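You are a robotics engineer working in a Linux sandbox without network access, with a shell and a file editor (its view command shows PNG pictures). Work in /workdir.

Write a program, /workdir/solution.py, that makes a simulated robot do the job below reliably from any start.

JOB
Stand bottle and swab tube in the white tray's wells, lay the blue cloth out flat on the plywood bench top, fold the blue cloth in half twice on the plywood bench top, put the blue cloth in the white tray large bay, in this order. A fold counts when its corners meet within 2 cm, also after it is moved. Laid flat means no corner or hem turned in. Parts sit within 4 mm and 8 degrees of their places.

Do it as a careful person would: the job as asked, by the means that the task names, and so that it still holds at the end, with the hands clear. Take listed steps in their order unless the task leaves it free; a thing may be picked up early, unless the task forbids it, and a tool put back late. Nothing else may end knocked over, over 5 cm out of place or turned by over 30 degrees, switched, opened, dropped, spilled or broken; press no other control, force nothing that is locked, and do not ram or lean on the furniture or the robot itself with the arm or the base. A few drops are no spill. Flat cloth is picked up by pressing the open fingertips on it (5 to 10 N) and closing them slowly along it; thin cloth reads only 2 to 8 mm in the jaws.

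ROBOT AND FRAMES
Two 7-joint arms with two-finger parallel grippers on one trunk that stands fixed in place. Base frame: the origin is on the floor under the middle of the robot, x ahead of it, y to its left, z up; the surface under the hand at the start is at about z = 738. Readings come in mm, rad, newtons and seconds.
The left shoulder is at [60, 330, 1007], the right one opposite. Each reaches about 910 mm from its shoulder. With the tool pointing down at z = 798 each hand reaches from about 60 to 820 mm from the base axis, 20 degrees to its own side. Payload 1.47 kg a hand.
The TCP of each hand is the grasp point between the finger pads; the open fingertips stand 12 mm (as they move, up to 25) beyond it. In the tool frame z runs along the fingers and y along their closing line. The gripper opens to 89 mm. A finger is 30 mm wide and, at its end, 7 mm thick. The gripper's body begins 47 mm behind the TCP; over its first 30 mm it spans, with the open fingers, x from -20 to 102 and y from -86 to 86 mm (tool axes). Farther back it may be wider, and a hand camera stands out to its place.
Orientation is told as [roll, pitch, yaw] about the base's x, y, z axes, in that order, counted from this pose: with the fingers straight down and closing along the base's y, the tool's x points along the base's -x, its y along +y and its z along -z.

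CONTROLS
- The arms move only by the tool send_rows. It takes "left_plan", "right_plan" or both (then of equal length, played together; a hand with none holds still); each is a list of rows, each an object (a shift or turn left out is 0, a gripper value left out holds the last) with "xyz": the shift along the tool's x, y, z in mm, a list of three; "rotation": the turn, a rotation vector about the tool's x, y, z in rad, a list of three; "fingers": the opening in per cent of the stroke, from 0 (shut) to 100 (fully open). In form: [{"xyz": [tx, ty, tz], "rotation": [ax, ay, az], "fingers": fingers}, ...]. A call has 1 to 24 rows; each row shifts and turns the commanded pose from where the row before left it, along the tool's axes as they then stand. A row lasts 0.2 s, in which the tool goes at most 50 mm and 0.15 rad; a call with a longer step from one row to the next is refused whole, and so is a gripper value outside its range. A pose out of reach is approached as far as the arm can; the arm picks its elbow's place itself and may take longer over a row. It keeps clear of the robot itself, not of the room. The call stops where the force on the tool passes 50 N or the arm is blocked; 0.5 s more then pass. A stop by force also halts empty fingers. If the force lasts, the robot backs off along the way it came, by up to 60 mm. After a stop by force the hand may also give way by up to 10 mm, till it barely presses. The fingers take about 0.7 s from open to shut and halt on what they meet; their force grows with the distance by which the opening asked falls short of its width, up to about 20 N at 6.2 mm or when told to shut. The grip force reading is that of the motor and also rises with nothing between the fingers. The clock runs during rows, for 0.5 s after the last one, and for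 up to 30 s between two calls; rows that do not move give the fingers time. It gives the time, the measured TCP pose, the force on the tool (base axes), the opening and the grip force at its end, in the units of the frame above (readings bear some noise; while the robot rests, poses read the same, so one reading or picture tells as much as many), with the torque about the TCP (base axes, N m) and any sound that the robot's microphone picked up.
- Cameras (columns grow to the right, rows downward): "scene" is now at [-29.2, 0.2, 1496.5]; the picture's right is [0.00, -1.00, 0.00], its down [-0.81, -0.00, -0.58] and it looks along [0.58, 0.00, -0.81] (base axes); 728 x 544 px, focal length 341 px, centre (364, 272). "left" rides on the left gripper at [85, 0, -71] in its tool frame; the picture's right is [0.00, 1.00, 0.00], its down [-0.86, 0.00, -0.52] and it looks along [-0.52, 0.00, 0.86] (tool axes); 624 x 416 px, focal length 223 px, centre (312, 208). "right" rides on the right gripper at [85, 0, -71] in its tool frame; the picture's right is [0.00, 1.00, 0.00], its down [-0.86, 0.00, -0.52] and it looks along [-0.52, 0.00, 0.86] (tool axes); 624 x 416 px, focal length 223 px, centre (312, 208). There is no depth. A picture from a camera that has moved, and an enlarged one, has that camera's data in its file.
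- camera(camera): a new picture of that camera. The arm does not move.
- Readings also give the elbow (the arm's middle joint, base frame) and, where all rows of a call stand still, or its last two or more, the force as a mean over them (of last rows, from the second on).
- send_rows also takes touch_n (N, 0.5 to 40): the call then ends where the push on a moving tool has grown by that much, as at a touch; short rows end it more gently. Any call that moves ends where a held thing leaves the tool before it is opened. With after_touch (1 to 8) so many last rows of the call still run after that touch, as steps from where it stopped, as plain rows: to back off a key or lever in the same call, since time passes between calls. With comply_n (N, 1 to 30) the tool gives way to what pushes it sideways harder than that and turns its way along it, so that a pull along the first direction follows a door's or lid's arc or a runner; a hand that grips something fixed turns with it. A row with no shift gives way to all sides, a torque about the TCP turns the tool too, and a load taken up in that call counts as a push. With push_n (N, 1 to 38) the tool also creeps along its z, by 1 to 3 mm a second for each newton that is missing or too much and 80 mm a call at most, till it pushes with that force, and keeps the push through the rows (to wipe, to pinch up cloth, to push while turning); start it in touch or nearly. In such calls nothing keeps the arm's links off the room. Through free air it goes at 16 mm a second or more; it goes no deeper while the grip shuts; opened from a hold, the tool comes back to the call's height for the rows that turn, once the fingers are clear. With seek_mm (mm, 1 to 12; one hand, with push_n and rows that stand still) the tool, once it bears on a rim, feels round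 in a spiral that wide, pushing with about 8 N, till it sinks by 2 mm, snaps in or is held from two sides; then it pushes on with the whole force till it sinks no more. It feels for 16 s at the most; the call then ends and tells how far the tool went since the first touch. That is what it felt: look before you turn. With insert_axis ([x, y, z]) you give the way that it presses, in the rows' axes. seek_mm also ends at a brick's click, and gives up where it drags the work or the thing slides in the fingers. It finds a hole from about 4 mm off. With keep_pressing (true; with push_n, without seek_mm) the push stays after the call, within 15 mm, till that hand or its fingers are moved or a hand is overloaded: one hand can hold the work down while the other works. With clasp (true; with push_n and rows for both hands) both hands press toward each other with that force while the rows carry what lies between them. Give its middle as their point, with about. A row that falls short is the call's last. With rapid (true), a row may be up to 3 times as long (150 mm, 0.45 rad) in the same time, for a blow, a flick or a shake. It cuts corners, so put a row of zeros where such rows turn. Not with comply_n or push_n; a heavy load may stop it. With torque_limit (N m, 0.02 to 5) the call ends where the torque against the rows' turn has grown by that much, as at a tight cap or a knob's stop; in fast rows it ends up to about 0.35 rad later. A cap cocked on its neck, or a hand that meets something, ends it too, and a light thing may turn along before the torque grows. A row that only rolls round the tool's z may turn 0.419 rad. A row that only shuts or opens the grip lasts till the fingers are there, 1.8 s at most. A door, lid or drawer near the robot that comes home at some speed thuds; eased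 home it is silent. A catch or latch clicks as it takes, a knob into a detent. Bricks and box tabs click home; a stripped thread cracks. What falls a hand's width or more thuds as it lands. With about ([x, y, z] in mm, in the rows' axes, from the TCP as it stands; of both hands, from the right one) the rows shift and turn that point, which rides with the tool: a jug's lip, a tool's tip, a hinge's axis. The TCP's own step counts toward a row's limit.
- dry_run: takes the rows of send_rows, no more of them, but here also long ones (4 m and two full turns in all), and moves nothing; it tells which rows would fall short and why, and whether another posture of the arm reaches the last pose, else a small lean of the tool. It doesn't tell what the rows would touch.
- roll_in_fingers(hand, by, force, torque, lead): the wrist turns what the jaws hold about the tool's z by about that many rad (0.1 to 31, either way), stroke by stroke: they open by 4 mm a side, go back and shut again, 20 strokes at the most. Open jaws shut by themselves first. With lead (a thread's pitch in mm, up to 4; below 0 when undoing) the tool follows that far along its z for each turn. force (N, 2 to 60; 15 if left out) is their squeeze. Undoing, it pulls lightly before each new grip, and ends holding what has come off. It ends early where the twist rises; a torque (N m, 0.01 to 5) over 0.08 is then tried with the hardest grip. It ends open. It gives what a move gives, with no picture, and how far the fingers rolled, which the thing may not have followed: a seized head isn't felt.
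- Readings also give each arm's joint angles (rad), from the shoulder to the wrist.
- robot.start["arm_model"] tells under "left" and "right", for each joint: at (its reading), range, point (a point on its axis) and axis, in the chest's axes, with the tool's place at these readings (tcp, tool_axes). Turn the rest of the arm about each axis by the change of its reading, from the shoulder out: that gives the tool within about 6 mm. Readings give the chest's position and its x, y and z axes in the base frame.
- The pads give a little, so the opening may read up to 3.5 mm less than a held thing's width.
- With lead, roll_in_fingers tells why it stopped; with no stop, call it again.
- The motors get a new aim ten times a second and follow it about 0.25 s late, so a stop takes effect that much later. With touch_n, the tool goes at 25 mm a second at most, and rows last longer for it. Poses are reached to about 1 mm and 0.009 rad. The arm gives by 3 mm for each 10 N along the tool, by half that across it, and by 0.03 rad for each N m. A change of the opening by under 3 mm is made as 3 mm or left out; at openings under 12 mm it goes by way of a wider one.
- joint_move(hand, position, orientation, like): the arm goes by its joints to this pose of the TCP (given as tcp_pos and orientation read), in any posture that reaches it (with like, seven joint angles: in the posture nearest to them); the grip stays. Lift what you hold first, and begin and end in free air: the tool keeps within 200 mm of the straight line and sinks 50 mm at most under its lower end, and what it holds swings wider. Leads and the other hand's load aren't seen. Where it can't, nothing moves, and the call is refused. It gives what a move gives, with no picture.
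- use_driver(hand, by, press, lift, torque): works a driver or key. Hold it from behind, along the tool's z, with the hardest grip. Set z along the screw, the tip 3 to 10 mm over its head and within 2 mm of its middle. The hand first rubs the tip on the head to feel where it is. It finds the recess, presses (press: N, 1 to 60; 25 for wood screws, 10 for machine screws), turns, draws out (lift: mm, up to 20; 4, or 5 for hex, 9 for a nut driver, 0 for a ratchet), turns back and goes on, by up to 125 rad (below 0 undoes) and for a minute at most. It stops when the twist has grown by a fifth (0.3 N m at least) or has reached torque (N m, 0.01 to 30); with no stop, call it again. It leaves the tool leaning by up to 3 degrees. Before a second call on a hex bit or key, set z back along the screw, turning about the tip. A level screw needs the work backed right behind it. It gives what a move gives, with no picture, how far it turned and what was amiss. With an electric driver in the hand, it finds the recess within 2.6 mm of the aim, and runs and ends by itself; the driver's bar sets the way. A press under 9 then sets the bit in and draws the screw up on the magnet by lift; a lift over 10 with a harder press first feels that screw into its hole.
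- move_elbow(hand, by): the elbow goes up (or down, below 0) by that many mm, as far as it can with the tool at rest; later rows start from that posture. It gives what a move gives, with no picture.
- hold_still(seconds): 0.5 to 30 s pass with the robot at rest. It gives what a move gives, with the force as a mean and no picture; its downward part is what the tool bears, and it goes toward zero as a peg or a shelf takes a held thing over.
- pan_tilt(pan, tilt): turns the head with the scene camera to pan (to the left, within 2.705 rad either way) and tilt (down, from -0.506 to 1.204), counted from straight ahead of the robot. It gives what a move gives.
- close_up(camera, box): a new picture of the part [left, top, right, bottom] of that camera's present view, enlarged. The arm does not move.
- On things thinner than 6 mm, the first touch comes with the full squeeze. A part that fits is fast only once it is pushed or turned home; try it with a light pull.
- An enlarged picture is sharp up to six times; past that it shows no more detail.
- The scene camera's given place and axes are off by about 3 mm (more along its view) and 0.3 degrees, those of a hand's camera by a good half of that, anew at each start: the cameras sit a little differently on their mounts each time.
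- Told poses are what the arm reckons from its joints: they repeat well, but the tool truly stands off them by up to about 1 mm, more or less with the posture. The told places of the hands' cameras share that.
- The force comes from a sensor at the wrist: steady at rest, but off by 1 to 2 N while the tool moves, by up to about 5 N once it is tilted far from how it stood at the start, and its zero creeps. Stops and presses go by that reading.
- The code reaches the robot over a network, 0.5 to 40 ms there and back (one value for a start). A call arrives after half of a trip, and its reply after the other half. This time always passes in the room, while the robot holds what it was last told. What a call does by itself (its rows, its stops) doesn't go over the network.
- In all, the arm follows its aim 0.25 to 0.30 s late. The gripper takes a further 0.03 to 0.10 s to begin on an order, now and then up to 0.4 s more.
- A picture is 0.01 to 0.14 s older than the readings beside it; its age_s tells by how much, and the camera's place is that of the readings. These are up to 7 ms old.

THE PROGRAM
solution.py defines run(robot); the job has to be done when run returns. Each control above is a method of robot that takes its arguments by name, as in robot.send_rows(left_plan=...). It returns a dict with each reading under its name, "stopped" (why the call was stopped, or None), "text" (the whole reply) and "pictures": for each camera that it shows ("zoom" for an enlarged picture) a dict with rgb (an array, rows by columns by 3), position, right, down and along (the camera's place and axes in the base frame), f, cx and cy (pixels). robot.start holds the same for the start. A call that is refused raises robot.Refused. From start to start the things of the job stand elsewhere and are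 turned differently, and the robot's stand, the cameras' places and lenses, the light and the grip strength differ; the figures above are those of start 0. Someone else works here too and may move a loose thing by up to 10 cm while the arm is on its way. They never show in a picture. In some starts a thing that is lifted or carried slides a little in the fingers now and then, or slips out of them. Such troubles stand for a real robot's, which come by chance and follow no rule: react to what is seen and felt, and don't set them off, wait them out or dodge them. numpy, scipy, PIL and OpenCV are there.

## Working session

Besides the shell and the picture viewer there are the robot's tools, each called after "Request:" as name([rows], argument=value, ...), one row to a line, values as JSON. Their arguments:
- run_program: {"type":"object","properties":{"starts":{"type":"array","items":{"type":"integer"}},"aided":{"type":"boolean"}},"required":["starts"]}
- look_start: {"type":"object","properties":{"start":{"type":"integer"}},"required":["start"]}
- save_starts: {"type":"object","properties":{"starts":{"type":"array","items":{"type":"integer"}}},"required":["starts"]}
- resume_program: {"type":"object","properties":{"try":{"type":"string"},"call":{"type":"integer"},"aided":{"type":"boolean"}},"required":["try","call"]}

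Start 0 reads:
time: 0.0
left_tcp_pos: [384.2, 76.6, 1067.6]
left_orientation: [0.0, 0.0, 0.0]
left_wrist_force: [0.0, 0.0, 0.0]
left_wrist_torque: [0.0, 0.0, 0.0]
left_opening: 89.0
left_grasp_force: 0.0
left_joint angles: [0.761, -0.23, -0.086, 1.993, -0.019, 1.377, -2.459]
left_elbow: [50.9, 344.1, 1304.1]
right_tcp_pos: [433.7, -262.0, 1075.8]
right_orientation: [0.0, -0.002, 0.0]
right_wrist_force: [0.0, 0.0, 0.0]
right_wrist_torque: [0.0, 0.0, 0.0]
right_opening: 89.0
right_grasp_force: 0.1
right_joint angles: [1.487, -0.709, -0.916, 2.032, -0.543, 1.587, -2.445]
right_elbow: [88.1, -499.1, 1249.9]
chest position: [0.1, 0.0, 1006.8]
chest axes: [[1.0, 0.0002, 0.0], [-0.0002, 1.0, 0.0], [0.0, 0.0, 1.0]]
head pan, tilt: [0.002, 0.948]
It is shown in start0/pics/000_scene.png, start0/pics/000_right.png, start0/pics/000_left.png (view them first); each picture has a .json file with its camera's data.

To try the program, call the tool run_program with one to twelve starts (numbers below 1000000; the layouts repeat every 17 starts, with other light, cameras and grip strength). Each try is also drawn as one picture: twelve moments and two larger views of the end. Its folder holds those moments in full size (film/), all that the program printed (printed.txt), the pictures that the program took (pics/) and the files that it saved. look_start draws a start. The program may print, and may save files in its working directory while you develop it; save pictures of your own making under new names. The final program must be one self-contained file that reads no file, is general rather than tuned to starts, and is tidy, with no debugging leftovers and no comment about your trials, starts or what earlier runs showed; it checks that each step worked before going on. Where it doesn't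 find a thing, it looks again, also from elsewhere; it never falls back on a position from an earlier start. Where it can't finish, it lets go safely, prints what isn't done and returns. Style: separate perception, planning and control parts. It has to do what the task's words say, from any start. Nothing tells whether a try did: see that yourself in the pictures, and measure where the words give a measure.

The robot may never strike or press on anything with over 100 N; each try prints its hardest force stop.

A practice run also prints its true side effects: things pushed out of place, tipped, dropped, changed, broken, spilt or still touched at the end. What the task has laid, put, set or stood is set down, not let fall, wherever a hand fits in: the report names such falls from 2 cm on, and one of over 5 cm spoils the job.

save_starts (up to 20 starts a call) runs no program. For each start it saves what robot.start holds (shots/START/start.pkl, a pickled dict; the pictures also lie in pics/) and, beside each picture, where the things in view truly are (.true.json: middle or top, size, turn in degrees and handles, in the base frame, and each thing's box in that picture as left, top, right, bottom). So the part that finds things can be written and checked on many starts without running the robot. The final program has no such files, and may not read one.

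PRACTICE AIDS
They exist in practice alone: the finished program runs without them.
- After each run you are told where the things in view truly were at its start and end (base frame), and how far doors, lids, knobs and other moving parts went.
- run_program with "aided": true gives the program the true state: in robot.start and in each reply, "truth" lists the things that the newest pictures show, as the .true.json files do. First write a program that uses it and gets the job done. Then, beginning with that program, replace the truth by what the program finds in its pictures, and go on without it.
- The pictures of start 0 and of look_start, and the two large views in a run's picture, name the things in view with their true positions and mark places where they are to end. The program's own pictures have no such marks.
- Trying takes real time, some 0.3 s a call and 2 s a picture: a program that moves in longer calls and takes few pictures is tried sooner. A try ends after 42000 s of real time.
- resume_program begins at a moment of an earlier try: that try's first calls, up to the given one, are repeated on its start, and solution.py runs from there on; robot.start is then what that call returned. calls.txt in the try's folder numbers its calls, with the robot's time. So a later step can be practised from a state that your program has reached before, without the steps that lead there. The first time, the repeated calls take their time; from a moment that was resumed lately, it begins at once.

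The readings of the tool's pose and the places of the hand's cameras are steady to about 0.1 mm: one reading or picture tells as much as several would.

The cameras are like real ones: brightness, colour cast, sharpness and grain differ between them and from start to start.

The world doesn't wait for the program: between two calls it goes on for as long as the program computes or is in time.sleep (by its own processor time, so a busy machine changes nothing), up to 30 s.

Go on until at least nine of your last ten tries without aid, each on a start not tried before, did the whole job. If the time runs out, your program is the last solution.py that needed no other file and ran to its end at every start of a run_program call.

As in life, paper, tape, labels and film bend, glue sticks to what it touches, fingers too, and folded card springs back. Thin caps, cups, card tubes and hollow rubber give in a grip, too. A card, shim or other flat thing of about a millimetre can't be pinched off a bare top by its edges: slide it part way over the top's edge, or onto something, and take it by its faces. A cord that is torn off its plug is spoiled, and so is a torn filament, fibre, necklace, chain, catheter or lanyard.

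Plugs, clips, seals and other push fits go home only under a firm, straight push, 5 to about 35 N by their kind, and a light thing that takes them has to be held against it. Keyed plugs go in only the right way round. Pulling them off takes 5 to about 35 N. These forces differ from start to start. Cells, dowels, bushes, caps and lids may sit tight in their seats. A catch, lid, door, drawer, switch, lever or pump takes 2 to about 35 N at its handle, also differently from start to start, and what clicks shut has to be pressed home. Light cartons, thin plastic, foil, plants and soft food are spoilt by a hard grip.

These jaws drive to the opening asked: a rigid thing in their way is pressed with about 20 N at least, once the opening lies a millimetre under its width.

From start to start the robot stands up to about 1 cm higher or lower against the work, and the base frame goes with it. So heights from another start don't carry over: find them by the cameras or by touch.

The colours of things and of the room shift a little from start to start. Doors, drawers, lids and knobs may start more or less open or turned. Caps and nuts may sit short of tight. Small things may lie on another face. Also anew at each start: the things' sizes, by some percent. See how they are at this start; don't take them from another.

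```bash
cd /workdir; ls -laR . | head -50; cat start0/pics/*.json; nproc; free -g; python3 -V; python3 -c "import cv2, scipy, numpy; print(cv2.__version__, scipy.__version__, numpy.__version__)"
```

```text
.:
total 16
drwxr-xr-x  4 agent agent 4096 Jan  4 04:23 .
drwxr-xr-x 22 root  root  4096 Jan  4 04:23 ..
drwxr-xr-x  2 agent agent 4096 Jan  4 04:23 pics
drwxr-xr-x  3 agent agent 4096 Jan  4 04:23 start0

./pics:
total 8
drwxr-xr-x 2 agent agent 4096 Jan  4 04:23 .
drwxr-xr-x 4 agent agent 4096 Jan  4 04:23 ..

./start0:
total 12
drwxr-xr-x 3 agent agent 4096 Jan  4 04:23 .
drwxr-xr-x 4 agent agent 4096 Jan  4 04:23 ..
drwxr-xr-x 2 agent agent 4096 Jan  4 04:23 pics

./start0/pics:
total 1124
drwxr-xr-x 2 agent agent   4096 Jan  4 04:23 .
drwxr-xr-x 3 agent agent   4096 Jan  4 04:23 ..
-rw-r--r-- 1 agent agent    193 Jan  1  1970 000_left.json
-rw-r--r-- 1 agent agent 349420 Jan  1  1970 000_left.png
-rw-r--r-- 1 agent agent    192 Jan  1  1970 000_right.json
-rw-r--r-- 1 agent agent 296421 Jan  1  1970 000_right.png
-rw-r--r-- 1 agent agent    190 Jan  1  1970 000_scene.json
-rw-r--r-- 1 agent agent 475349 Jan  1  1970 000_scene.png
{"position": [298.7, 77.3, 1137.9], "right": [0.0019, 1.0, 0.0002], "down": [0.8559, -0.0017, 0.5171], "along": [0.5171, -0.0009, -0.8559], "f": 223.3, "cx": 312.0, "cy": 208.0, "age_s": 0.051}{"position": [349.7, -260.8, 1146.6], "right": [0.0028, 1.0, 0.0005], "down": [0.855, -0.0026, 0.5187], "along": [0.5187, -0.001, -0.855], "f": 223.3, "cx": 312.0, "cy": 208.0, "age_s": 0.037}{"position": [-29.2, 0.2, 1496.5], "right": [0.0024, -1.0, 0.0], "down": [-0.8117, -0.002, -0.5841], "along": [0.5841, 0.0014, -0.8117], "f": 340.7, "cx": 364.0, "cy": 272.0, "age_s": 0.033}2
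               total        used        free      shared  buff/cache   available
Mem:               3           0           3           0           0           3
Swap:              0           0           0
Python 3.13.15
4.12.0 1.16.1 2.3.5
```

View /workdir/start0/pics/000_scene.png

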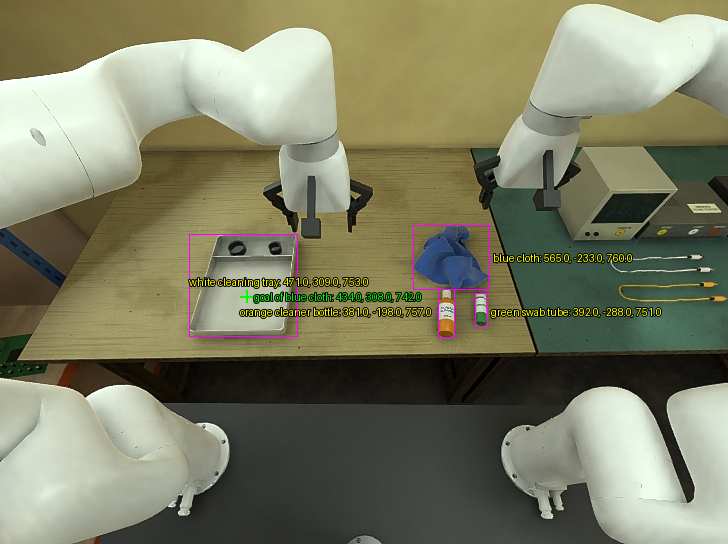

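View /workdir/start0/pics/000_right.png

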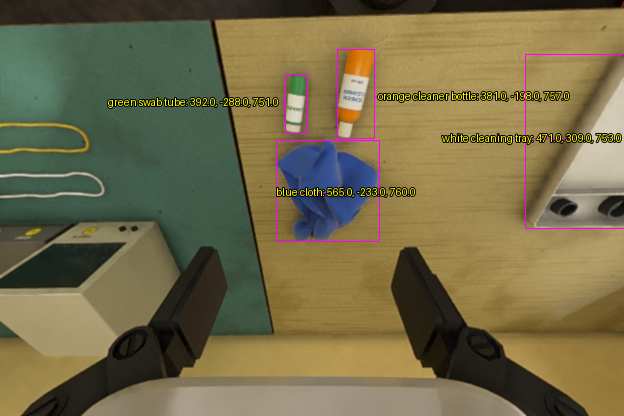

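View /workdir/start0/pics/000_left.png

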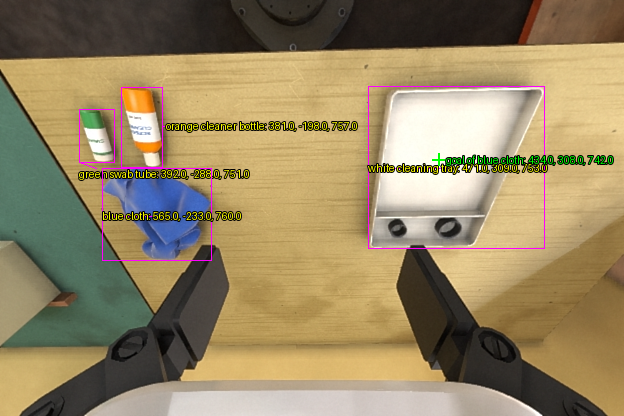

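Request:
save_starts(starts=[0,1,2,3,4,5,6,7,8,9,10,11,12,13,14,15,16])

```text
shots/0: start.pkl, pics/000_scene.true.json, pics/000_right.true.json, pics/000_left.true.json
shots/1: start.pkl, pics/000_scene.true.json, pics/000_right.true.json, pics/000_left.true.json
shots/2: start.pkl, pics/000_scene.true.json, pics/000_right.true.json, pics/000_left.true.json
shots/3: start.pkl, pics/000_scene.true.json, pics/000_right.true.json, pics/000_left.true.json
shots/4: start.pkl, pics/000_scene.true.json, pics/000_right.true.json, pics/000_left.true.json
shots/5: start.pkl, pics/000_scene.true.json, pics/000_right.true.json, pics/000_left.true.json
shots/6: start.pkl, pics/000_scene.true.json, pics/000_right.true.json, pics/000_left.true.json
shots/7: start.pkl, pics/000_scene.true.json, pics/000_right.true.json, pics/000_left.true.json
shots/8: start.pkl, pics/000_scene.true.json, pics/000_right.true.json, pics/000_left.true.json
shots/9: start.pkl, pics/000_scene.true.json, pics/000_right.true.json, pics/000_left.true.json
shots/10: start.pkl, pics/000_scene.true.json, pics/000_right.true.json, pics/000_left.true.json
shots/11: start.pkl, pics/000_scene.true.json, pics/000_right.true.json, pics/000_left.true.json
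shots/12: start.pkl, pics/000_scene.true.json, pics/000_right.true.json, pics/000_left.true.json
shots/13: start.pkl, pics/000_scene.true.json, pics/000_right.true.json, pics/000_left.true.json
shots/14: start.pkl, pics/000_scene.true.json, pics/000_right.true.json, pics/000_left.true.json
shots/15: start.pkl, pics/000_scene.true.json, pics/000_right.true.json, pics/000_left.true.json
shots/16: start.pkl, pics/000_scene.true.json, pics/000_right.true.json, pics/000_left.true.json
```

Request:
look_start(start=1)

```text
time: 0.0
left_tcp_pos: [500.5, 65.1, 972.5]
left_orientation: [0.0, 0.0, 0.0]
left_wrist_force: [0.0, 0.0, 0.0]
left_wrist_torque: [0.0, 0.0, 0.0]
left_opening: 88.7
left_grasp_force: 0.1
left_joint angles: [0.058, 0.164, 0.517, 1.85, -0.089, 1.15, -2.536]
left_elbow: [151.0, 299.1, 1288.8]
right_tcp_pos: [429.1, -310.9, 1058.5]
right_orientation: [0.0, 0.0, 0.0]
right_wrist_force: [0.0, 0.0, 0.0]
right_wrist_torque: [0.0, 0.0, 0.0]
right_opening: 88.7
right_grasp_force: 0.0
right_joint angles: [1.386, -0.798, -0.918, 2.103, -0.604, 1.59, -2.508]
right_elbow: [66.0, -521.9, 1235.1]
chest position: [-0.1, 0.0, 1006.9]
chest axes: [[1.0, -0.0002, 0.0], [0.0002, 1.0, 0.0], [0.0, 0.0, 1.0]]
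head pan, tilt: [-0.14, 0.899]
pictures: runs/002_start1/pics/000_scene.png, runs/002_start1/pics/000_right.png, runs/002_start1/pics/000_left.png
```

```bash
cd /workdir; cat shots/0/pics/000_scene.true.json; echo; python3 -c "
import pickle
s=pickle.load(open('shots/0/start.pkl','rb'))
for k,v in s.items():
    if k=='pictures':
        for c,p in v.items(): print(c,{a:(b if a!='rgb' else b.shape) for a,b in p.items()})
    else: print(k,repr(v))
"
python3 -c "
import json
for i in range(17):
    t=json.load(open(f'shots/{i}/pics/000_scene.true.json'))
    print(i)
    for o in (t if isinstance(t,list) else t.get('things',t)):
        print('   ',o)
"
```

```text
{"time_s": 0.0, "things": [{"name": "orange cleaner bottle", "centre": [381.0, -198.0, 757.0], "size": [37.0, 37.0, 121.0], "yaw": -98.0, "tilt": 90, "foot_top_z": [738.0, 776.0], "box": [438, 289, 454, 337]}, {"name": "green swab tube", "centre": [392.0, -288.0, 751.0], "size": [26.0, 26.0, 82.0], "yaw": -100.0, "tilt": 90, "foot_top_z": [738.0, 765.0], "box": [475, 293, 487, 326]}, {"name": "blue cloth", "centre": [565.0, -233.0, 760.0], "corners": [[501.0, -145.0, 750.0], [493.0, -328.0, 752.0], [686.0, -295.0, 739.0], [611.0, -174.0, 756.0]], "top_z": 804.0, "own_corners": [[686.0, -295.0, 739.0], [641.0, -213.0, 739.0], [492.0, -171.0, 742.0], [517.0, -290.0, 759.0]], "lies_open": 0.27, "box": [413, 225, 489, 289]}, {"name": "plywood bench top", "top": [669.0, 214.0, 738.0], "size": [1200.0, 790.0], "yaw": -89.0}, {"name": "white tray large bay", "top": [434.0, 308.0, 742.0], "size": [219.0, 223.0], "yaw": -89.0}, {"name": "white cleaning tray", "centre": [471.0, 309.0, 753.0], "size": [224.0, 303.0, 29.0], "yaw": -89.0, "tilt": 0, "foot_top_z": [738.0, 768.0], "box": [189, 234, 297, 336]}]}
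stopped None
text 'time: 0.0\nleft_tcp_pos: [384.2, 76.6, 1067.6]\nleft_orientation: [0.0, 0.0, 0.0]\nleft_wrist_force: [0.0, 0.0, 0.0]\nleft_wrist_torque: [0.0, 0.0, 0.0]\nleft_opening: 89.0\nleft_grasp_force: 0.0\nleft_joint angles: [0.761, -0.23, -0.086, 1.993, -0.019, 1.377, -2.459]\nleft_elbow: [50.9, 344.1, 1304.1]\nright_tcp_pos: [433.7, -262.0, 1075.8]\nright_orientation: [0.0, -0.002, 0.0]\nright_wrist_force: [0.0, 0.0, 0.0]\nright_wrist_torque: [0.0, 0.0, 0.0]\nright_opening: 89.0\nright_grasp_force: 0.1\nright_joint angles: [1.487, -0.709, -0.916, 2.032, -0.543, 1.587, -2.445]\nright_elbow: [88.1, -499.1, 1249.9]\nchest position: [0.1, 0.0, 1006.8]\nchest axes: [[1.0, 0.0002, 0.0], [-0.0002, 1.0, 0.0], [0.0, 0.0, 1.0]]\nhead pan, tilt: [0.002, 0.948]'
time 0.0
left_tcp_pos [384.2, 76.6, 1067.6]
left_orientation [0.0, 0.0, 0.0]
left_wrist_force [0.0, 0.0, 0.0]
left_wrist_torque [0.0, 0.0, 0.0]
left_opening 89.0
left_grasp_force 0.0
left_joint angles [0.761, -0.23, -0.086, 1.993, -0.019, 1.377, -2.459]
left_elbow [50.9, 344.1, 1304.1]
right_tcp_pos [433.7, -262.0, 1075.8]
right_orientation [0.0, -0.002, 0.0]
right_wrist_force [0.0, 0.0, 0.0]
right_wrist_torque [0.0, 0.0, 0.0]
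right_opening 89.0
right_grasp_force 0.1
right_joint angles [1.487, -0.709, -0.916, 2.032, -0.543, 1.587, -2.445]
right_elbow [88.1, -499.1, 1249.9]
chest position [0.1, 0.0, 1006.8]
chest axes [[1.0, 0.0002, 0.0], [-0.0002, 1.0, 0.0], [0.0, 0.0, 1.0]]
head pan, tilt [0.002, 0.948]
scene {'position': array([-2.9200e+01,  2.0000e-01,  1.4965e+03]), 'right': array([ 0.0024, -1.    ,  0.    ]), 'down': array([-0.8117, -0.002 , -0.5841]), 'along': array([ 0.5841,  0.0014, -0.8117]), 'f': 340.7, 'cx': 364.0, 'cy': 272.0, 'age_s': 0.033, 'rgb': (544, 728, 3)}
right {'position': array([ 349.7, -260.8, 1146.6]), 'right': array([2.8e-03, 1.0e+00, 5.0e-04]), 'down': array([ 0.855 , -0.0026,  0.5187]), 'along': array([ 0.5187, -0.001 , -0.855 ]), 'f': 223.3, 'cx': 312.0, 'cy': 208.0, 'age_s': 0.037, 'rgb': (416, 624, 3)}
left {'position': array([ 298.7,   77.3, 1137.9]), 'right': array([1.9e-03, 1.0e+00, 2.0e-04]), 'down': array([ 0.8559, -0.0017,  0.5171]), 'along': array([ 0.5171, -0.0009, -0.8559]), 'f': 223.3, 'cx': 312.0, 'cy': 208.0, 'age_s': 0.051, 'rgb': (416, 624, 3)}
arm_model {'left': {'at': [0.76096, -0.23021, -0.08552, 1.99369, -0.0199, 1.37776, -2.45969], 'range': [[-3.05433, 3.05433], [-2.02458, 2.05949], [-3.05433, 3.05433], [-0.05236, 3.15905], [-3.05433, 3.05433], [-1.65806, 3.10669], [-3.05433, 3.05433]], 'point': [[60.0, 330.0, 0.0], [60.0, 330.0, 0.0], [11.6, 376.1, 285.3], [51.6, 344.2, 297.2], [325.1, 124.3, 307.4], [325.1, 124.3, 307.4], [384.1, 76.5, 210.4]], 'axis': [[0.0, 0.0, -1.0], [0.6896, 0.7242, 0.0], [0.1653, -0.1574, -0.9736], [0.6268, 0.7789, -0.0195], [-0.7622, 0.6182, 0.1922], [0.6299, 0.7767, 0.0], [0.0003, -0.0002, 1.0]], 'slides': [False, False, False, False, False, False, False], 'tcp': [384.1, 76.5, 60.6], 'tool_axes': [[-1.0, -0.0005, 0.0003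], [-0.0005, 1.0, 0.0002], [-0.0003, 0.0002, -1.0]]}, 'right': {'at': [1.4872, -0.70843, -0.91612, 2.03139, -0.54332, 1.58668, -2.44451], 'range': [[-3.05433, 3.05433], [-2.02458, 2.05949], [-3.05433, 3.05433], [-0.05236, 3.15905], [-3.05433, 3.05433], [-1.65806, 3.10669], [-3.05433, 3.05433]], 'point': [[60.0, -330.0, 0.0], [60.0, -330.0, 0.0], [44.1, -520.0, 222.5], [87.6, -499.2, 243.3], [375.1, -310.9, 315.6], [375.1, -310.9, 315.6], [433.5, -262.1, 218.7]], 'axis': [[0.0, 0.0, 1.0], [-0.9965, 0.0835, 0.0], [-0.0543, -0.6483, 0.7594], [-0.5564, 0.6512, 0.5161], [0.7669, 0.6416, 0.0173], [-0.6417, 0.767, -0.0008], [0.0016, 0.0003, -1.0]], 'slides': [False, False, False, False, False, False, False], 'tcp': [433.8, -262.1, 68.9], 'tool_axes': [[-1.0, 0.0004, -0.0016], [0.0004, 1.0, 0.0003], [0.0016, 0.0003, -1.0]]}}
0
    {'name': 'orange cleaner bottle', 'centre': [381.0, -198.0, 757.0], 'size': [37.0, 37.0, 121.0], 'yaw': -98.0, 'tilt': 90, 'foot_top_z': [738.0, 776.0], 'box': [438, 289, 454, 337]}
    {'name': 'green swab tube', 'centre': [392.0, -288.0, 751.0], 'size': [26.0, 26.0, 82.0], 'yaw': -100.0, 'tilt': 90, 'foot_top_z': [738.0, 765.0], 'box': [475, 293, 487, 326]}
    {'name': 'blue cloth', 'centre': [565.0, -233.0, 760.0], 'corners': [[501.0, -145.0, 750.0], [493.0, -328.0, 752.0], [686.0, -295.0, 739.0], [611.0, -174.0, 756.0]], 'top_z': 804.0, 'own_corners': [[686.0, -295.0, 739.0], [641.0, -213.0, 739.0], [492.0, -171.0, 742.0], [517.0, -290.0, 759.0]], 'lies_open': 0.27, 'box': [413, 225, 489, 289]}
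    {'name': 'plywood bench top', 'top': [669.0, 214.0, 738.0], 'size': [1200.0, 790.0], 'yaw': -89.0}
    {'name': 'white tray large bay', 'top': [434.0, 308.0, 742.0], 'size': [219.0, 223.0], 'yaw': -89.0}
    {'name': 'white cleaning tray', 'centre': [471.0, 309.0, 753.0], 'size': [224.0, 303.0, 29.0], 'yaw': -89.0, 'tilt': 0, 'foot_top_z': [738.0, 768.0], 'box': [189, 234, 297, 336]}
1
    {'name': 'orange cleaner bottle', 'centre': [436.0, -287.0, 761.0], 'size': [36.0, 36.0, 117.0], 'yaw': -100.0, 'tilt': 90, 'foot_top_z': [737.0, 785.0], 'box': [447, 281, 467, 329]}
    {'name': 'green swab tube', 'centre': [441.0, -367.0, 756.0], 'size': [25.0, 25.0, 79.0], 'yaw': -106.0, 'tilt': 90, 'foot_top_z': [743.0, 768.0], 'box': [481, 283, 494, 316]}
    {'name': 'blue cloth', 'centre': [597.0, -334.0, 764.0], 'corners': [[544.0, -239.0, 754.0], [511.0, -422.0, 751.0], [709.0, -410.0, 744.0], [649.0, -280.0, 761.0]], 'top_z': 808.0, 'own_corners': [[709.0, -410.0, 744.0], [674.0, -322.0, 744.0], [532.0, -265.0, 745.0], [542.0, -390.0, 755.0]], 'lies_open': 0.26, 'box': [418, 222, 498, 285]}
    {'name': 'plywood bench top', 'top': [752.0, 98.0, 743.0], 'size': [1200.0, 790.0], 'yaw': -96.0}
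    {'name': 'white tray large bay', 'top': [532.0, 220.0, 747.0], 'size': [212.0, 216.0], 'yaw': -96.0}
    {'name': 'white cleaning tray', 'centre': [568.0, 216.0, 757.0], 'size': [218.0, 293.0, 28.0], 'yaw': -96.0, 'tilt': 0, 'foot_top_z': [743.0, 771.0], 'box': [180, 235, 290, 339]}
2
    {'name': 'orange cleaner bottle', 'centre': [427.0, -161.0, 760.0], 'size': [36.0, 36.0, 117.0], 'yaw': -85.0, 'tilt': 90, 'foot_top_z': [738.0, 782.0], 'box': [457, 295, 474, 333]}
    {'name': 'green swab tube', 'centre': [424.0, -218.0, 754.0], 'size': [25.0, 25.0, 79.0], 'yaw': -91.0, 'tilt': 90, 'foot_top_z': [741.0, 767.0], 'box': [482, 300, 492, 331]}
    {'name': 'blue cloth', 'centre': [579.0, -156.0, 762.0], 'corners': [[485.0, -107.0, 742.0], [504.0, -257.0, 751.0], [704.0, -212.0, 742.0], [623.0, -94.0, 760.0]], 'top_z': 806.0, 'own_corners': [[704.0, -212.0, 742.0], [654.0, -131.0, 742.0], [504.0, -99.0, 742.0], [529.0, -219.0, 753.0]], 'lies_open': 0.28, 'box': [426, 235, 501, 299]}
    {'name': 'plywood bench top', 'top': [659.0, 296.0, 742.0], 'size': [1200.0, 790.0], 'yaw': -86.0}
    {'name': 'white tray large bay', 'top': [421.0, 378.0, 745.0], 'size': [211.0, 214.0], 'yaw': -86.0}
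    {'name': 'white cleaning tray', 'centre': [457.0, 381.0, 756.0], 'size': [216.0, 292.0, 28.0], 'yaw': -86.0, 'tilt': 0, 'foot_top_z': [742.0, 770.0], 'box': [211, 221, 317, 316]}
3
    {'name': 'orange cleaner bottle', 'centre': [358.0, -181.0, 756.0], 'size': [37.0, 37.0, 120.0], 'yaw': -83.0, 'tilt': 90, 'foot_top_z': [735.0, 777.0], 'box': [437, 275, 454, 313]}
    {'name': 'green swab tube', 'centre': [299.0, -245.0, 751.0], 'size': [26.0, 26.0, 81.0], 'yaw': -83.0, 'tilt': 90, 'foot_top_z': [737.0, 764.0], 'box': [460, 300, 475, 330]}
    {'name': 'blue cloth', 'centre': [484.0, -222.0, 760.0], 'corners': [[420.0, -136.0, 762.0], [401.0, -313.0, 738.0], [600.0, -291.0, 738.0], [535.0, -164.0, 756.0]], 'top_z': 802.0, 'own_corners': [[600.0, -291.0, 738.0], [561.0, -205.0, 738.0], [417.0, -152.0, 738.0], [430.0, -278.0, 743.0]], 'lies_open': 0.26, 'box': [423, 233, 487, 292]}
    {'name': 'plywood bench top', 'top': [625.0, 218.0, 738.0], 'size': [1200.0, 790.0], 'yaw': -93.0}
    {'name': 'white tray large bay', 'top': [399.0, 332.0, 742.0], 'size': [217.0, 221.0], 'yaw': -93.0}
    {'name': 'white cleaning tray', 'centre': [436.0, 329.0, 752.0], 'size': [223.0, 301.0, 29.0], 'yaw': -93.0, 'tilt': 0, 'foot_top_z': [738.0, 767.0], 'box': [230, 210, 328, 301]}
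4
    {'name': 'orange cleaner bottle', 'centre': [358.0, -93.0, 751.0], 'size': [36.0, 36.0, 119.0], 'yaw': -111.0, 'tilt': 90, 'foot_top_z': [733.0, 769.0], 'box': [401, 296, 426, 336]}
    {'name': 'green swab tube', 'centre': [397.0, -184.0, 745.0], 'size': [26.0, 26.0, 80.0], 'yaw': -67.0, 'tilt': 90, 'foot_top_z': [730.0, 760.0], 'box': [437, 292, 458, 320]}
    {'name': 'blue cloth', 'centre': [552.0, -158.0, 754.0], 'corners': [[506.0, -60.0, 744.0], [466.0, -238.0, 747.0], [660.0, -241.0, 733.0], [608.0, -108.0, 750.0]], 'top_z': 798.0, 'own_corners': [[660.0, -241.0, 733.0], [630.0, -152.0, 733.0], [492.0, -84.0, 736.0], [496.0, -205.0, 754.0]], 'lies_open': 0.27, 'box': [402, 237, 465, 294]}
    {'name': 'plywood bench top', 'top': [735.0, 262.0, 733.0], 'size': [1200.0, 790.0], 'yaw': -99.0}
    {'name': 'white tray large bay', 'top': [522.0, 398.0, 736.0], 'size': [215.0, 218.0], 'yaw': -99.0}
5
    {'name': 'orange cleaner bottle', 'centre': [419.0, -183.0, 762.0], 'size': [35.0, 35.0, 116.0], 'yaw': -96.0, 'tilt': 90, 'foot_top_z': [744.0, 779.0], 'box': [452, 277, 469, 325]}
    {'name': 'green swab tube', 'centre': [418.0, -252.0, 756.0], 'size': [25.0, 25.0, 78.0], 'yaw': -100.0, 'tilt': 90, 'foot_top_z': [741.0, 771.0], 'box': [483, 287, 496, 320]}
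    {'name': 'blue cloth', 'centre': [567.0, -228.0, 765.0], 'corners': [[508.0, -136.0, 756.0], [491.0, -318.0, 758.0], [683.0, -296.0, 745.0], [616.0, -170.0, 762.0]], 'top_z': 809.0, 'own_corners': [[683.0, -296.0, 745.0], [643.0, -211.0, 745.0], [497.0, -161.0, 748.0], [517.0, -281.0, 765.0]], 'lies_open': 0.26, 'box': [433, 222, 514, 289]}
    {'name': 'plywood bench top', 'top': [694.0, 213.0, 744.0], 'size': [1200.0, 790.0], 'yaw': -92.0}
    {'name': 'white tray large bay', 'top': [467.0, 321.0, 748.0], 'size': [209.0, 213.0], 'yaw': -92.0}
    {'name': 'white cleaning tray', 'centre': [503.0, 319.0, 758.0], 'size': [215.0, 289.0, 28.0], 'yaw': -92.0, 'tilt': 0, 'foot_top_z': [744.0, 772.0], 'box': [197, 210, 312, 313]}
    {'name': 'test monitor', 'centre': [691.0, -687.0, 840.0], 'size': [170.0, 188.0, 193.0], 'yaw': -92.0, 'tilt': 0, 'foot_top_z': [744.0, 937.0], 'box': [599, 149, 728, 258]}
6
    {'name': 'orange cleaner bottle', 'centre': [508.0, -157.0, 752.0], 'size': [37.0, 37.0, 121.0], 'yaw': -86.0, 'tilt': 90, 'foot_top_z': [729.0, 776.0], 'box': [428, 275, 448, 313]}
    {'name': 'green swab tube', 'centre': [486.0, -221.0, 746.0], 'size': [26.0, 26.0, 82.0], 'yaw': -71.0, 'tilt': 90, 'foot_top_z': [733.0, 760.0], 'box': [451, 283, 474, 315]}
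    {'name': 'blue cloth', 'centre': [656.0, -151.0, 754.0], 'corners': [[560.0, -104.0, 734.0], [581.0, -256.0, 734.0], [784.0, -202.0, 734.0], [698.0, -87.0, 752.0]], 'top_z': 799.0, 'own_corners': [[784.0, -202.0, 734.0], [731.0, -123.0, 734.0], [580.0, -96.0, 734.0], [609.0, -219.0, 737.0]], 'lies_open': 0.28, 'box': [394, 219, 469, 279]}
    {'name': 'plywood bench top', 'top': [723.0, 304.0, 734.0], 'size': [1200.0, 790.0], 'yaw': -84.0}
    {'name': 'white tray large bay', 'top': [482.0, 379.0, 737.0], 'size': [219.0, 223.0], 'yaw': -84.0}
    {'name': 'white cleaning tray', 'centre': [519.0, 383.0, 748.0], 'size': [225.0, 303.0, 29.0], 'yaw': -84.0, 'tilt': 0, 'foot_top_z': [733.0, 763.0], 'box': [168, 232, 277, 335]}
7
    {'name': 'orange cleaner bottle', 'centre': [447.0, -130.0, 765.0], 'size': [38.0, 38.0, 124.0], 'yaw': -78.0, 'tilt': 90, 'foot_top_z': [746.0, 784.0], 'box': [435, 287, 455, 330]}
    {'name': 'green swab tube', 'centre': [469.0, -234.0, 759.0], 'size': [27.0, 27.0, 84.0], 'yaw': -100.0, 'tilt': 90, 'foot_top_z': [746.0, 773.0], 'box': [474, 292, 487, 322]}
    {'name': 'blue cloth', 'centre': [622.0, -159.0, 768.0], 'corners': [[557.0, -72.0, 758.0], [552.0, -255.0, 760.0], [745.0, -218.0, 747.0], [667.0, -99.0, 764.0]], 'top_z': 812.0, 'own_corners': [[745.0, -218.0, 747.0], [698.0, -137.0, 747.0], [548.0, -99.0, 749.0], [576.0, -217.0, 767.0]], 'lies_open': 0.27, 'box': [420, 236, 487, 292]}
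    {'name': 'plywood bench top', 'top': [716.0, 290.0, 746.0], 'size': [1200.0, 790.0], 'yaw': -87.0}
    {'name': 'white tray large bay', 'top': [479.0, 379.0, 750.0], 'size': [223.0, 227.0], 'yaw': -87.0}
    {'name': 'white cleaning tray', 'centre': [517.0, 381.0, 761.0], 'size': [229.0, 309.0, 30.0], 'yaw': -87.0, 'tilt': 0, 'foot_top_z': [746.0, 776.0], 'box': [221, 223, 323, 312]}
8
    {'name': 'orange cleaner bottle', 'centre': [425.0, -215.0, 756.0], 'size': [37.0, 37.0, 122.0], 'yaw': -84.0, 'tilt': 90, 'foot_top_z': [733.0, 780.0], 'box': [496, 289, 512, 334]}
    {'name': 'green swab tube', 'centre': [396.0, -309.0, 751.0], 'size': [26.0, 26.0, 82.0], 'yaw': -80.0, 'tilt': 90, 'foot_top_z': [737.0, 764.0], 'box': [531, 315, 547, 348]}
    {'name': 'blue cloth', 'centre': [583.0, -224.0, 759.0], 'corners': [[509.0, -146.0, 747.0], [521.0, -332.0, 743.0], [711.0, -269.0, 738.0], [621.0, -158.0, 756.0]], 'top_z': 803.0, 'own_corners': [[711.0, -269.0, 738.0], [655.0, -192.0, 738.0], [505.0, -176.0, 738.0], [541.0, -291.0, 747.0]], 'lies_open': 0.27, 'box': [475, 239, 547, 302]}
    {'name': 'plywood bench top', 'top': [624.0, 234.0, 738.0], 'size': [1200.0, 790.0], 'yaw': -81.0}
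    {'name': 'white tray large bay', 'top': [379.0, 295.0, 742.0], 'size': [220.0, 224.0], 'yaw': -81.0}
    {'name': 'white cleaning tray', 'centre': [415.0, 301.0, 752.0], 'size': [225.0, 304.0, 29.0], 'yaw': -81.0, 'tilt': 0, 'foot_top_z': [738.0, 767.0], 'box': [273, 218, 371, 315]}
9
    {'name': 'orange cleaner bottle', 'centre': [377.0, -159.0, 764.0], 'size': [37.0, 37.0, 119.0], 'yaw': -95.0, 'tilt': 90, 'foot_top_z': [744.0, 783.0], 'box': [421, 281, 436, 326]}
    {'name': 'green swab tube', 'centre': [368.0, -230.0, 758.0], 'size': [26.0, 26.0, 81.0], 'yaw': -112.0, 'tilt': 90, 'foot_top_z': [745.0, 771.0], 'box': [447, 291, 464, 322]}
    {'name': 'blue cloth', 'centre': [539.0, -197.0, 766.0], 'corners': [[453.0, -132.0, 746.0], [455.0, -289.0, 746.0], [655.0, -269.0, 746.0], [591.0, -141.0, 764.0]], 'top_z': 810.0, 'own_corners': [[655.0, -269.0, 746.0], [617.0, -182.0, 746.0], [471.0, -121.0, 750.0], [481.0, -253.0, 752.0]], 'lies_open': 0.28, 'box': [399, 226, 471, 290]}
    {'name': 'plywood bench top', 'top': [683.0, 240.0, 745.0], 'size': [1200.0, 790.0], 'yaw': -94.0}
    {'name': 'white tray large bay', 'top': [458.0, 355.0, 749.0], 'size': [216.0, 219.0], 'yaw': -94.0}
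    {'name': 'white cleaning tray', 'centre': [495.0, 353.0, 760.0], 'size': [221.0, 298.0, 29.0], 'yaw': -94.0, 'tilt': 0, 'foot_top_z': [745.0, 774.0], 'box': [184, 220, 293, 315]}
10
    {'name': 'orange cleaner bottle', 'centre': [450.0, -218.0, 759.0], 'size': [36.0, 36.0, 117.0], 'yaw': -93.0, 'tilt': 90, 'foot_top_z': [738.0, 780.0], 'box': [502, 291, 522, 328]}
    {'name': 'green swab tube', 'centre': [457.0, -297.0, 753.0], 'size': [25.0, 25.0, 80.0], 'yaw': -68.0, 'tilt': 90, 'foot_top_z': [738.0, 769.0], 'box': [533, 296, 554, 328]}
    {'name': 'blue cloth', 'centre': [591.0, -226.0, 763.0], 'corners': [[496.0, -183.0, 742.0], [523.0, -332.0, 750.0], [718.0, -275.0, 742.0], [631.0, -162.0, 759.0]], 'top_z': 806.0, 'own_corners': [[718.0, -275.0, 742.0], [664.0, -198.0, 742.0], [514.0, -174.0, 742.0], [546.0, -292.0, 750.0]], 'lies_open': 0.27, 'box': [481, 235, 557, 298]}
    {'name': 'plywood bench top', 'top': [648.0, 229.0, 741.0], 'size': [1200.0, 790.0], 'yaw': -83.0}
    {'name': 'white tray large bay', 'top': [406.0, 299.0, 745.0], 'size': [212.0, 216.0], 'yaw': -83.0}
    {'name': 'white cleaning tray', 'centre': [442.0, 304.0, 755.0], 'size': [218.0, 294.0, 28.0], 'yaw': -83.0, 'tilt': 0, 'foot_top_z': [741.0, 770.0], 'box': [273, 210, 373, 307]}
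    {'name': 'test monitor', 'centre': [787.0, -660.0, 838.0], 'size': [170.0, 188.0, 193.0], 'yaw': -83.0, 'tilt': 0, 'foot_top_z': [741.0, 934.0], 'box': [637, 178, 728, 283]}
11
    {'name': 'orange cleaner bottle', 'centre': [392.0, -150.0, 760.0], 'size': [36.0, 36.0, 118.0], 'yaw': -71.0, 'tilt': 90, 'foot_top_z': [742.0, 778.0], 'box': [436, 289, 457, 328]}
    {'name': 'green swab tube', 'centre': [392.0, -240.0, 755.0], 'size': [26.0, 26.0, 80.0], 'yaw': -106.0, 'tilt': 90, 'foot_top_z': [742.0, 768.0], 'box': [468, 300, 483, 327]}
    {'name': 'blue cloth', 'centre': [588.0, -188.0, 763.0], 'corners': [[528.0, -96.0, 753.0], [511.0, -278.0, 756.0], [706.0, -255.0, 743.0], [637.0, -130.0, 760.0]], 'top_z': 807.0, 'own_corners': [[706.0, -255.0, 743.0], [664.0, -170.0, 743.0], [518.0, -122.0, 745.0], [538.0, -242.0, 763.0]], 'lies_open': 0.27, 'box': [425, 236, 486, 289]}
    {'name': 'plywood bench top', 'top': [711.0, 254.0, 742.0], 'size': [1200.0, 790.0], 'yaw': -91.0}
    {'name': 'white tray large bay', 'top': [482.0, 359.0, 746.0], 'size': [214.0, 218.0], 'yaw': -91.0}
    {'name': 'white cleaning tray', 'centre': [519.0, 359.0, 756.0], 'size': [219.0, 296.0, 29.0], 'yaw': -91.0, 'tilt': 0, 'foot_top_z': [742.0, 771.0], 'box': [247, 215, 337, 294]}
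12
    {'name': 'orange cleaner bottle', 'centre': [410.0, -111.0, 759.0], 'size': [36.0, 36.0, 118.0], 'yaw': -80.0, 'tilt': 90, 'foot_top_z': [741.0, 777.0], 'box': [444, 294, 464, 344]}
    {'name': 'green swab tube', 'centre': [390.0, -213.0, 753.0], 'size': [25.0, 25.0, 80.0], 'yaw': -63.0, 'tilt': 90, 'foot_top_z': [740.0, 766.0], 'box': [484, 316, 511, 352]}
    {'name': 'blue cloth', 'centre': [579.0, -142.0, 762.0], 'corners': [[517.0, -52.0, 752.0], [506.0, -235.0, 755.0], [699.0, -206.0, 741.0], [627.0, -83.0, 758.0]], 'top_z': 806.0, 'own_corners': [[699.0, -206.0, 741.0], [656.0, -123.0, 741.0], [508.0, -79.0, 744.0], [531.0, -198.0, 762.0]], 'lies_open': 0.27, 'box': [426, 232, 506, 302]}
    {'name': 'plywood bench top', 'top': [690.0, 303.0, 741.0], 'size': [1200.0, 790.0], 'yaw': -90.0}
    {'name': 'white tray large bay', 'top': [458.0, 402.0, 744.0], 'size': [213.0, 217.0], 'yaw': -90.0}
    {'name': 'white cleaning tray', 'centre': [495.0, 402.0, 755.0], 'size': [219.0, 295.0, 29.0], 'yaw': -90.0, 'tilt': 0, 'foot_top_z': [741.0, 769.0], 'box': [191, 208, 311, 312]}
13
    {'name': 'orange cleaner bottle', 'centre': [476.0, -141.0, 756.0], 'size': [38.0, 38.0, 123.0], 'yaw': -92.0, 'tilt': 90, 'foot_top_z': [734.0, 779.0], 'box': [452, 270, 469, 313]}
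    {'name': 'green swab tube', 'centre': [454.0, -210.0, 750.0], 'size': [27.0, 27.0, 83.0], 'yaw': -75.0, 'tilt': 90, 'foot_top_z': [737.0, 764.0], 'box': [478, 287, 496, 319]}
    {'name': 'blue cloth', 'centre': [639.0, -135.0, 757.0], 'corners': [[541.0, -101.0, 738.0], [583.0, -246.0, 738.0], [770.0, -172.0, 738.0], [674.0, -66.0, 756.0]], 'top_z': 802.0, 'own_corners': [[770.0, -172.0, 738.0], [710.0, -98.0, 738.0], [558.0, -88.0, 738.0], [600.0, -204.0, 744.0]], 'lies_open': 0.28, 'box': [427, 224, 498, 279]}
    {'name': 'plywood bench top', 'top': [658.0, 326.0, 737.0], 'size': [1200.0, 790.0], 'yaw': -78.0}
    {'name': 'white tray large bay', 'top': [410.0, 375.0, 741.0], 'size': [222.0, 226.0], 'yaw': -78.0}
    {'name': 'white cleaning tray', 'centre': [447.0, 383.0, 752.0], 'size': [228.0, 307.0, 30.0], 'yaw': -78.0, 'tilt': 0, 'foot_top_z': [737.0, 767.0], 'box': [222, 223, 321, 315]}
14
    {'name': 'orange cleaner bottle', 'centre': [352.0, -143.0, 749.0], 'size': [37.0, 37.0, 122.0], 'yaw': -85.0, 'tilt': 90, 'foot_top_z': [730.0, 768.0], 'box': [434, 290, 454, 341]}
    {'name': 'green swab tube', 'centre': [388.0, -241.0, 743.0], 'size': [26.0, 26.0, 83.0], 'yaw': -87.0, 'tilt': 90, 'foot_top_z': [730.0, 757.0], 'box': [474, 288, 490, 322]}
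    {'name': 'blue cloth', 'centre': [559.0, -216.0, 752.0], 'corners': [[494.0, -128.0, 742.0], [488.0, -311.0, 744.0], [680.0, -276.0, 731.0], [604.0, -155.0, 748.0]], 'top_z': 796.0, 'own_corners': [[680.0, -276.0, 731.0], [634.0, -194.0, 731.0], [485.0, -154.0, 734.0], [512.0, -273.0, 751.0]], 'lies_open': 0.27, 'box': [428, 218, 506, 284]}
    {'name': 'plywood bench top', 'top': [656.0, 233.0, 730.0], 'size': [1200.0, 790.0], 'yaw': -88.0}
    {'name': 'white tray large bay', 'top': [420.0, 324.0, 734.0], 'size': [221.0, 224.0], 'yaw': -88.0}
    {'name': 'white cleaning tray', 'centre': [457.0, 326.0, 745.0], 'size': [226.0, 305.0, 30.0], 'yaw': -88.0, 'tilt': 0, 'foot_top_z': [730.0, 760.0], 'box': [200, 215, 312, 320]}
15
    {'name': 'orange cleaner bottle', 'centre': [358.0, -112.0, 751.0], 'size': [37.0, 37.0, 122.0], 'yaw': -103.0, 'tilt': 90, 'foot_top_z': [732.0, 770.0], 'box': [409, 290, 429, 329]}
    {'name': 'green swab tube', 'centre': [355.0, -205.0, 745.0], 'size': [26.0, 26.0, 83.0], 'yaw': -83.0, 'tilt': 90, 'foot_top_z': [732.0, 759.0], 'box': [445, 299, 458, 328]}
    {'name': 'blue cloth', 'centre': [518.0, -154.0, 753.0], 'corners': [[454.0, -68.0, 744.0], [432.0, -245.0, 735.0], [633.0, -227.0, 733.0], [571.0, -99.0, 751.0]], 'top_z': 797.0, 'own_corners': [[633.0, -227.0, 733.0], [596.0, -140.0, 733.0], [452.0, -79.0, 737.0], [460.0, -209.0, 740.0]], 'lies_open': 0.28, 'box': [401, 242, 462, 300]}
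    {'name': 'plywood bench top', 'top': [666.0, 281.0, 732.0], 'size': [1200.0, 790.0], 'yaw': -94.0}
    {'name': 'white tray large bay', 'top': [442.0, 399.0, 736.0], 'size': [221.0, 225.0], 'yaw': -94.0}
    {'name': 'white cleaning tray', 'centre': [480.0, 396.0, 747.0], 'size': [227.0, 305.0, 30.0], 'yaw': -94.0, 'tilt': 0, 'foot_top_z': [732.0, 762.0], 'box': [216, 219, 316, 304]}
16
    {'name': 'orange cleaner bottle', 'centre': [400.0, -189.0, 758.0], 'size': [36.0, 36.0, 119.0], 'yaw': -94.0, 'tilt': 90, 'foot_top_z': [740.0, 776.0], 'box': [439, 285, 458, 335]}
    {'name': 'green swab tube', 'centre': [409.0, -248.0, 753.0], 'size': [26.0, 26.0, 80.0], 'yaw': -84.0, 'tilt': 90, 'foot_top_z': [737.0, 769.0], 'box': [463, 289, 482, 324]}
    {'name': 'blue cloth', 'centre': [558.0, -215.0, 761.0], 'corners': [[489.0, -131.0, 751.0], [491.0, -316.0, 753.0], [684.0, -268.0, 741.0], [600.0, -152.0, 758.0]], 'top_z': 805.0, 'own_corners': [[684.0, -268.0, 741.0], [632.0, -189.0, 741.0], [481.0, -158.0, 743.0], [514.0, -277.0, 757.0]], 'lies_open': 0.27, 'box': [412, 224, 494, 293]}
    {'name': 'plywood bench top', 'top': [631.0, 238.0, 740.0], 'size': [1200.0, 790.0], 'yaw': -85.0}
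    {'name': 'white tray large bay', 'top': [391.0, 316.0, 744.0], 'size': [214.0, 218.0], 'yaw': -85.0}
    {'name': 'white cleaning tray', 'centre': [427.0, 320.0, 754.0], 'size': [220.0, 297.0, 29.0], 'yaw': -85.0, 'tilt': 0, 'foot_top_z': [740.0, 769.0], 'box': [169, 243, 282, 361]}
```

```bash
cd /workdir; mkdir -p tmp; python3 -c "
import cv2, numpy as np
ims=[cv2.imread(f'shots/{i}/pics/000_scene.png')[100:400,60:700] for i in range(17)]
ims.append(ims[0]*0)
for k in range(2):
  s=ims[k*9:k*9+9]
  cv2.imwrite(f'tmp/m{k}.png',np.vstack([np.hstack(s[r*3:r*3+3]) for r in range(3)]))
"
```

```text
(no output)
```

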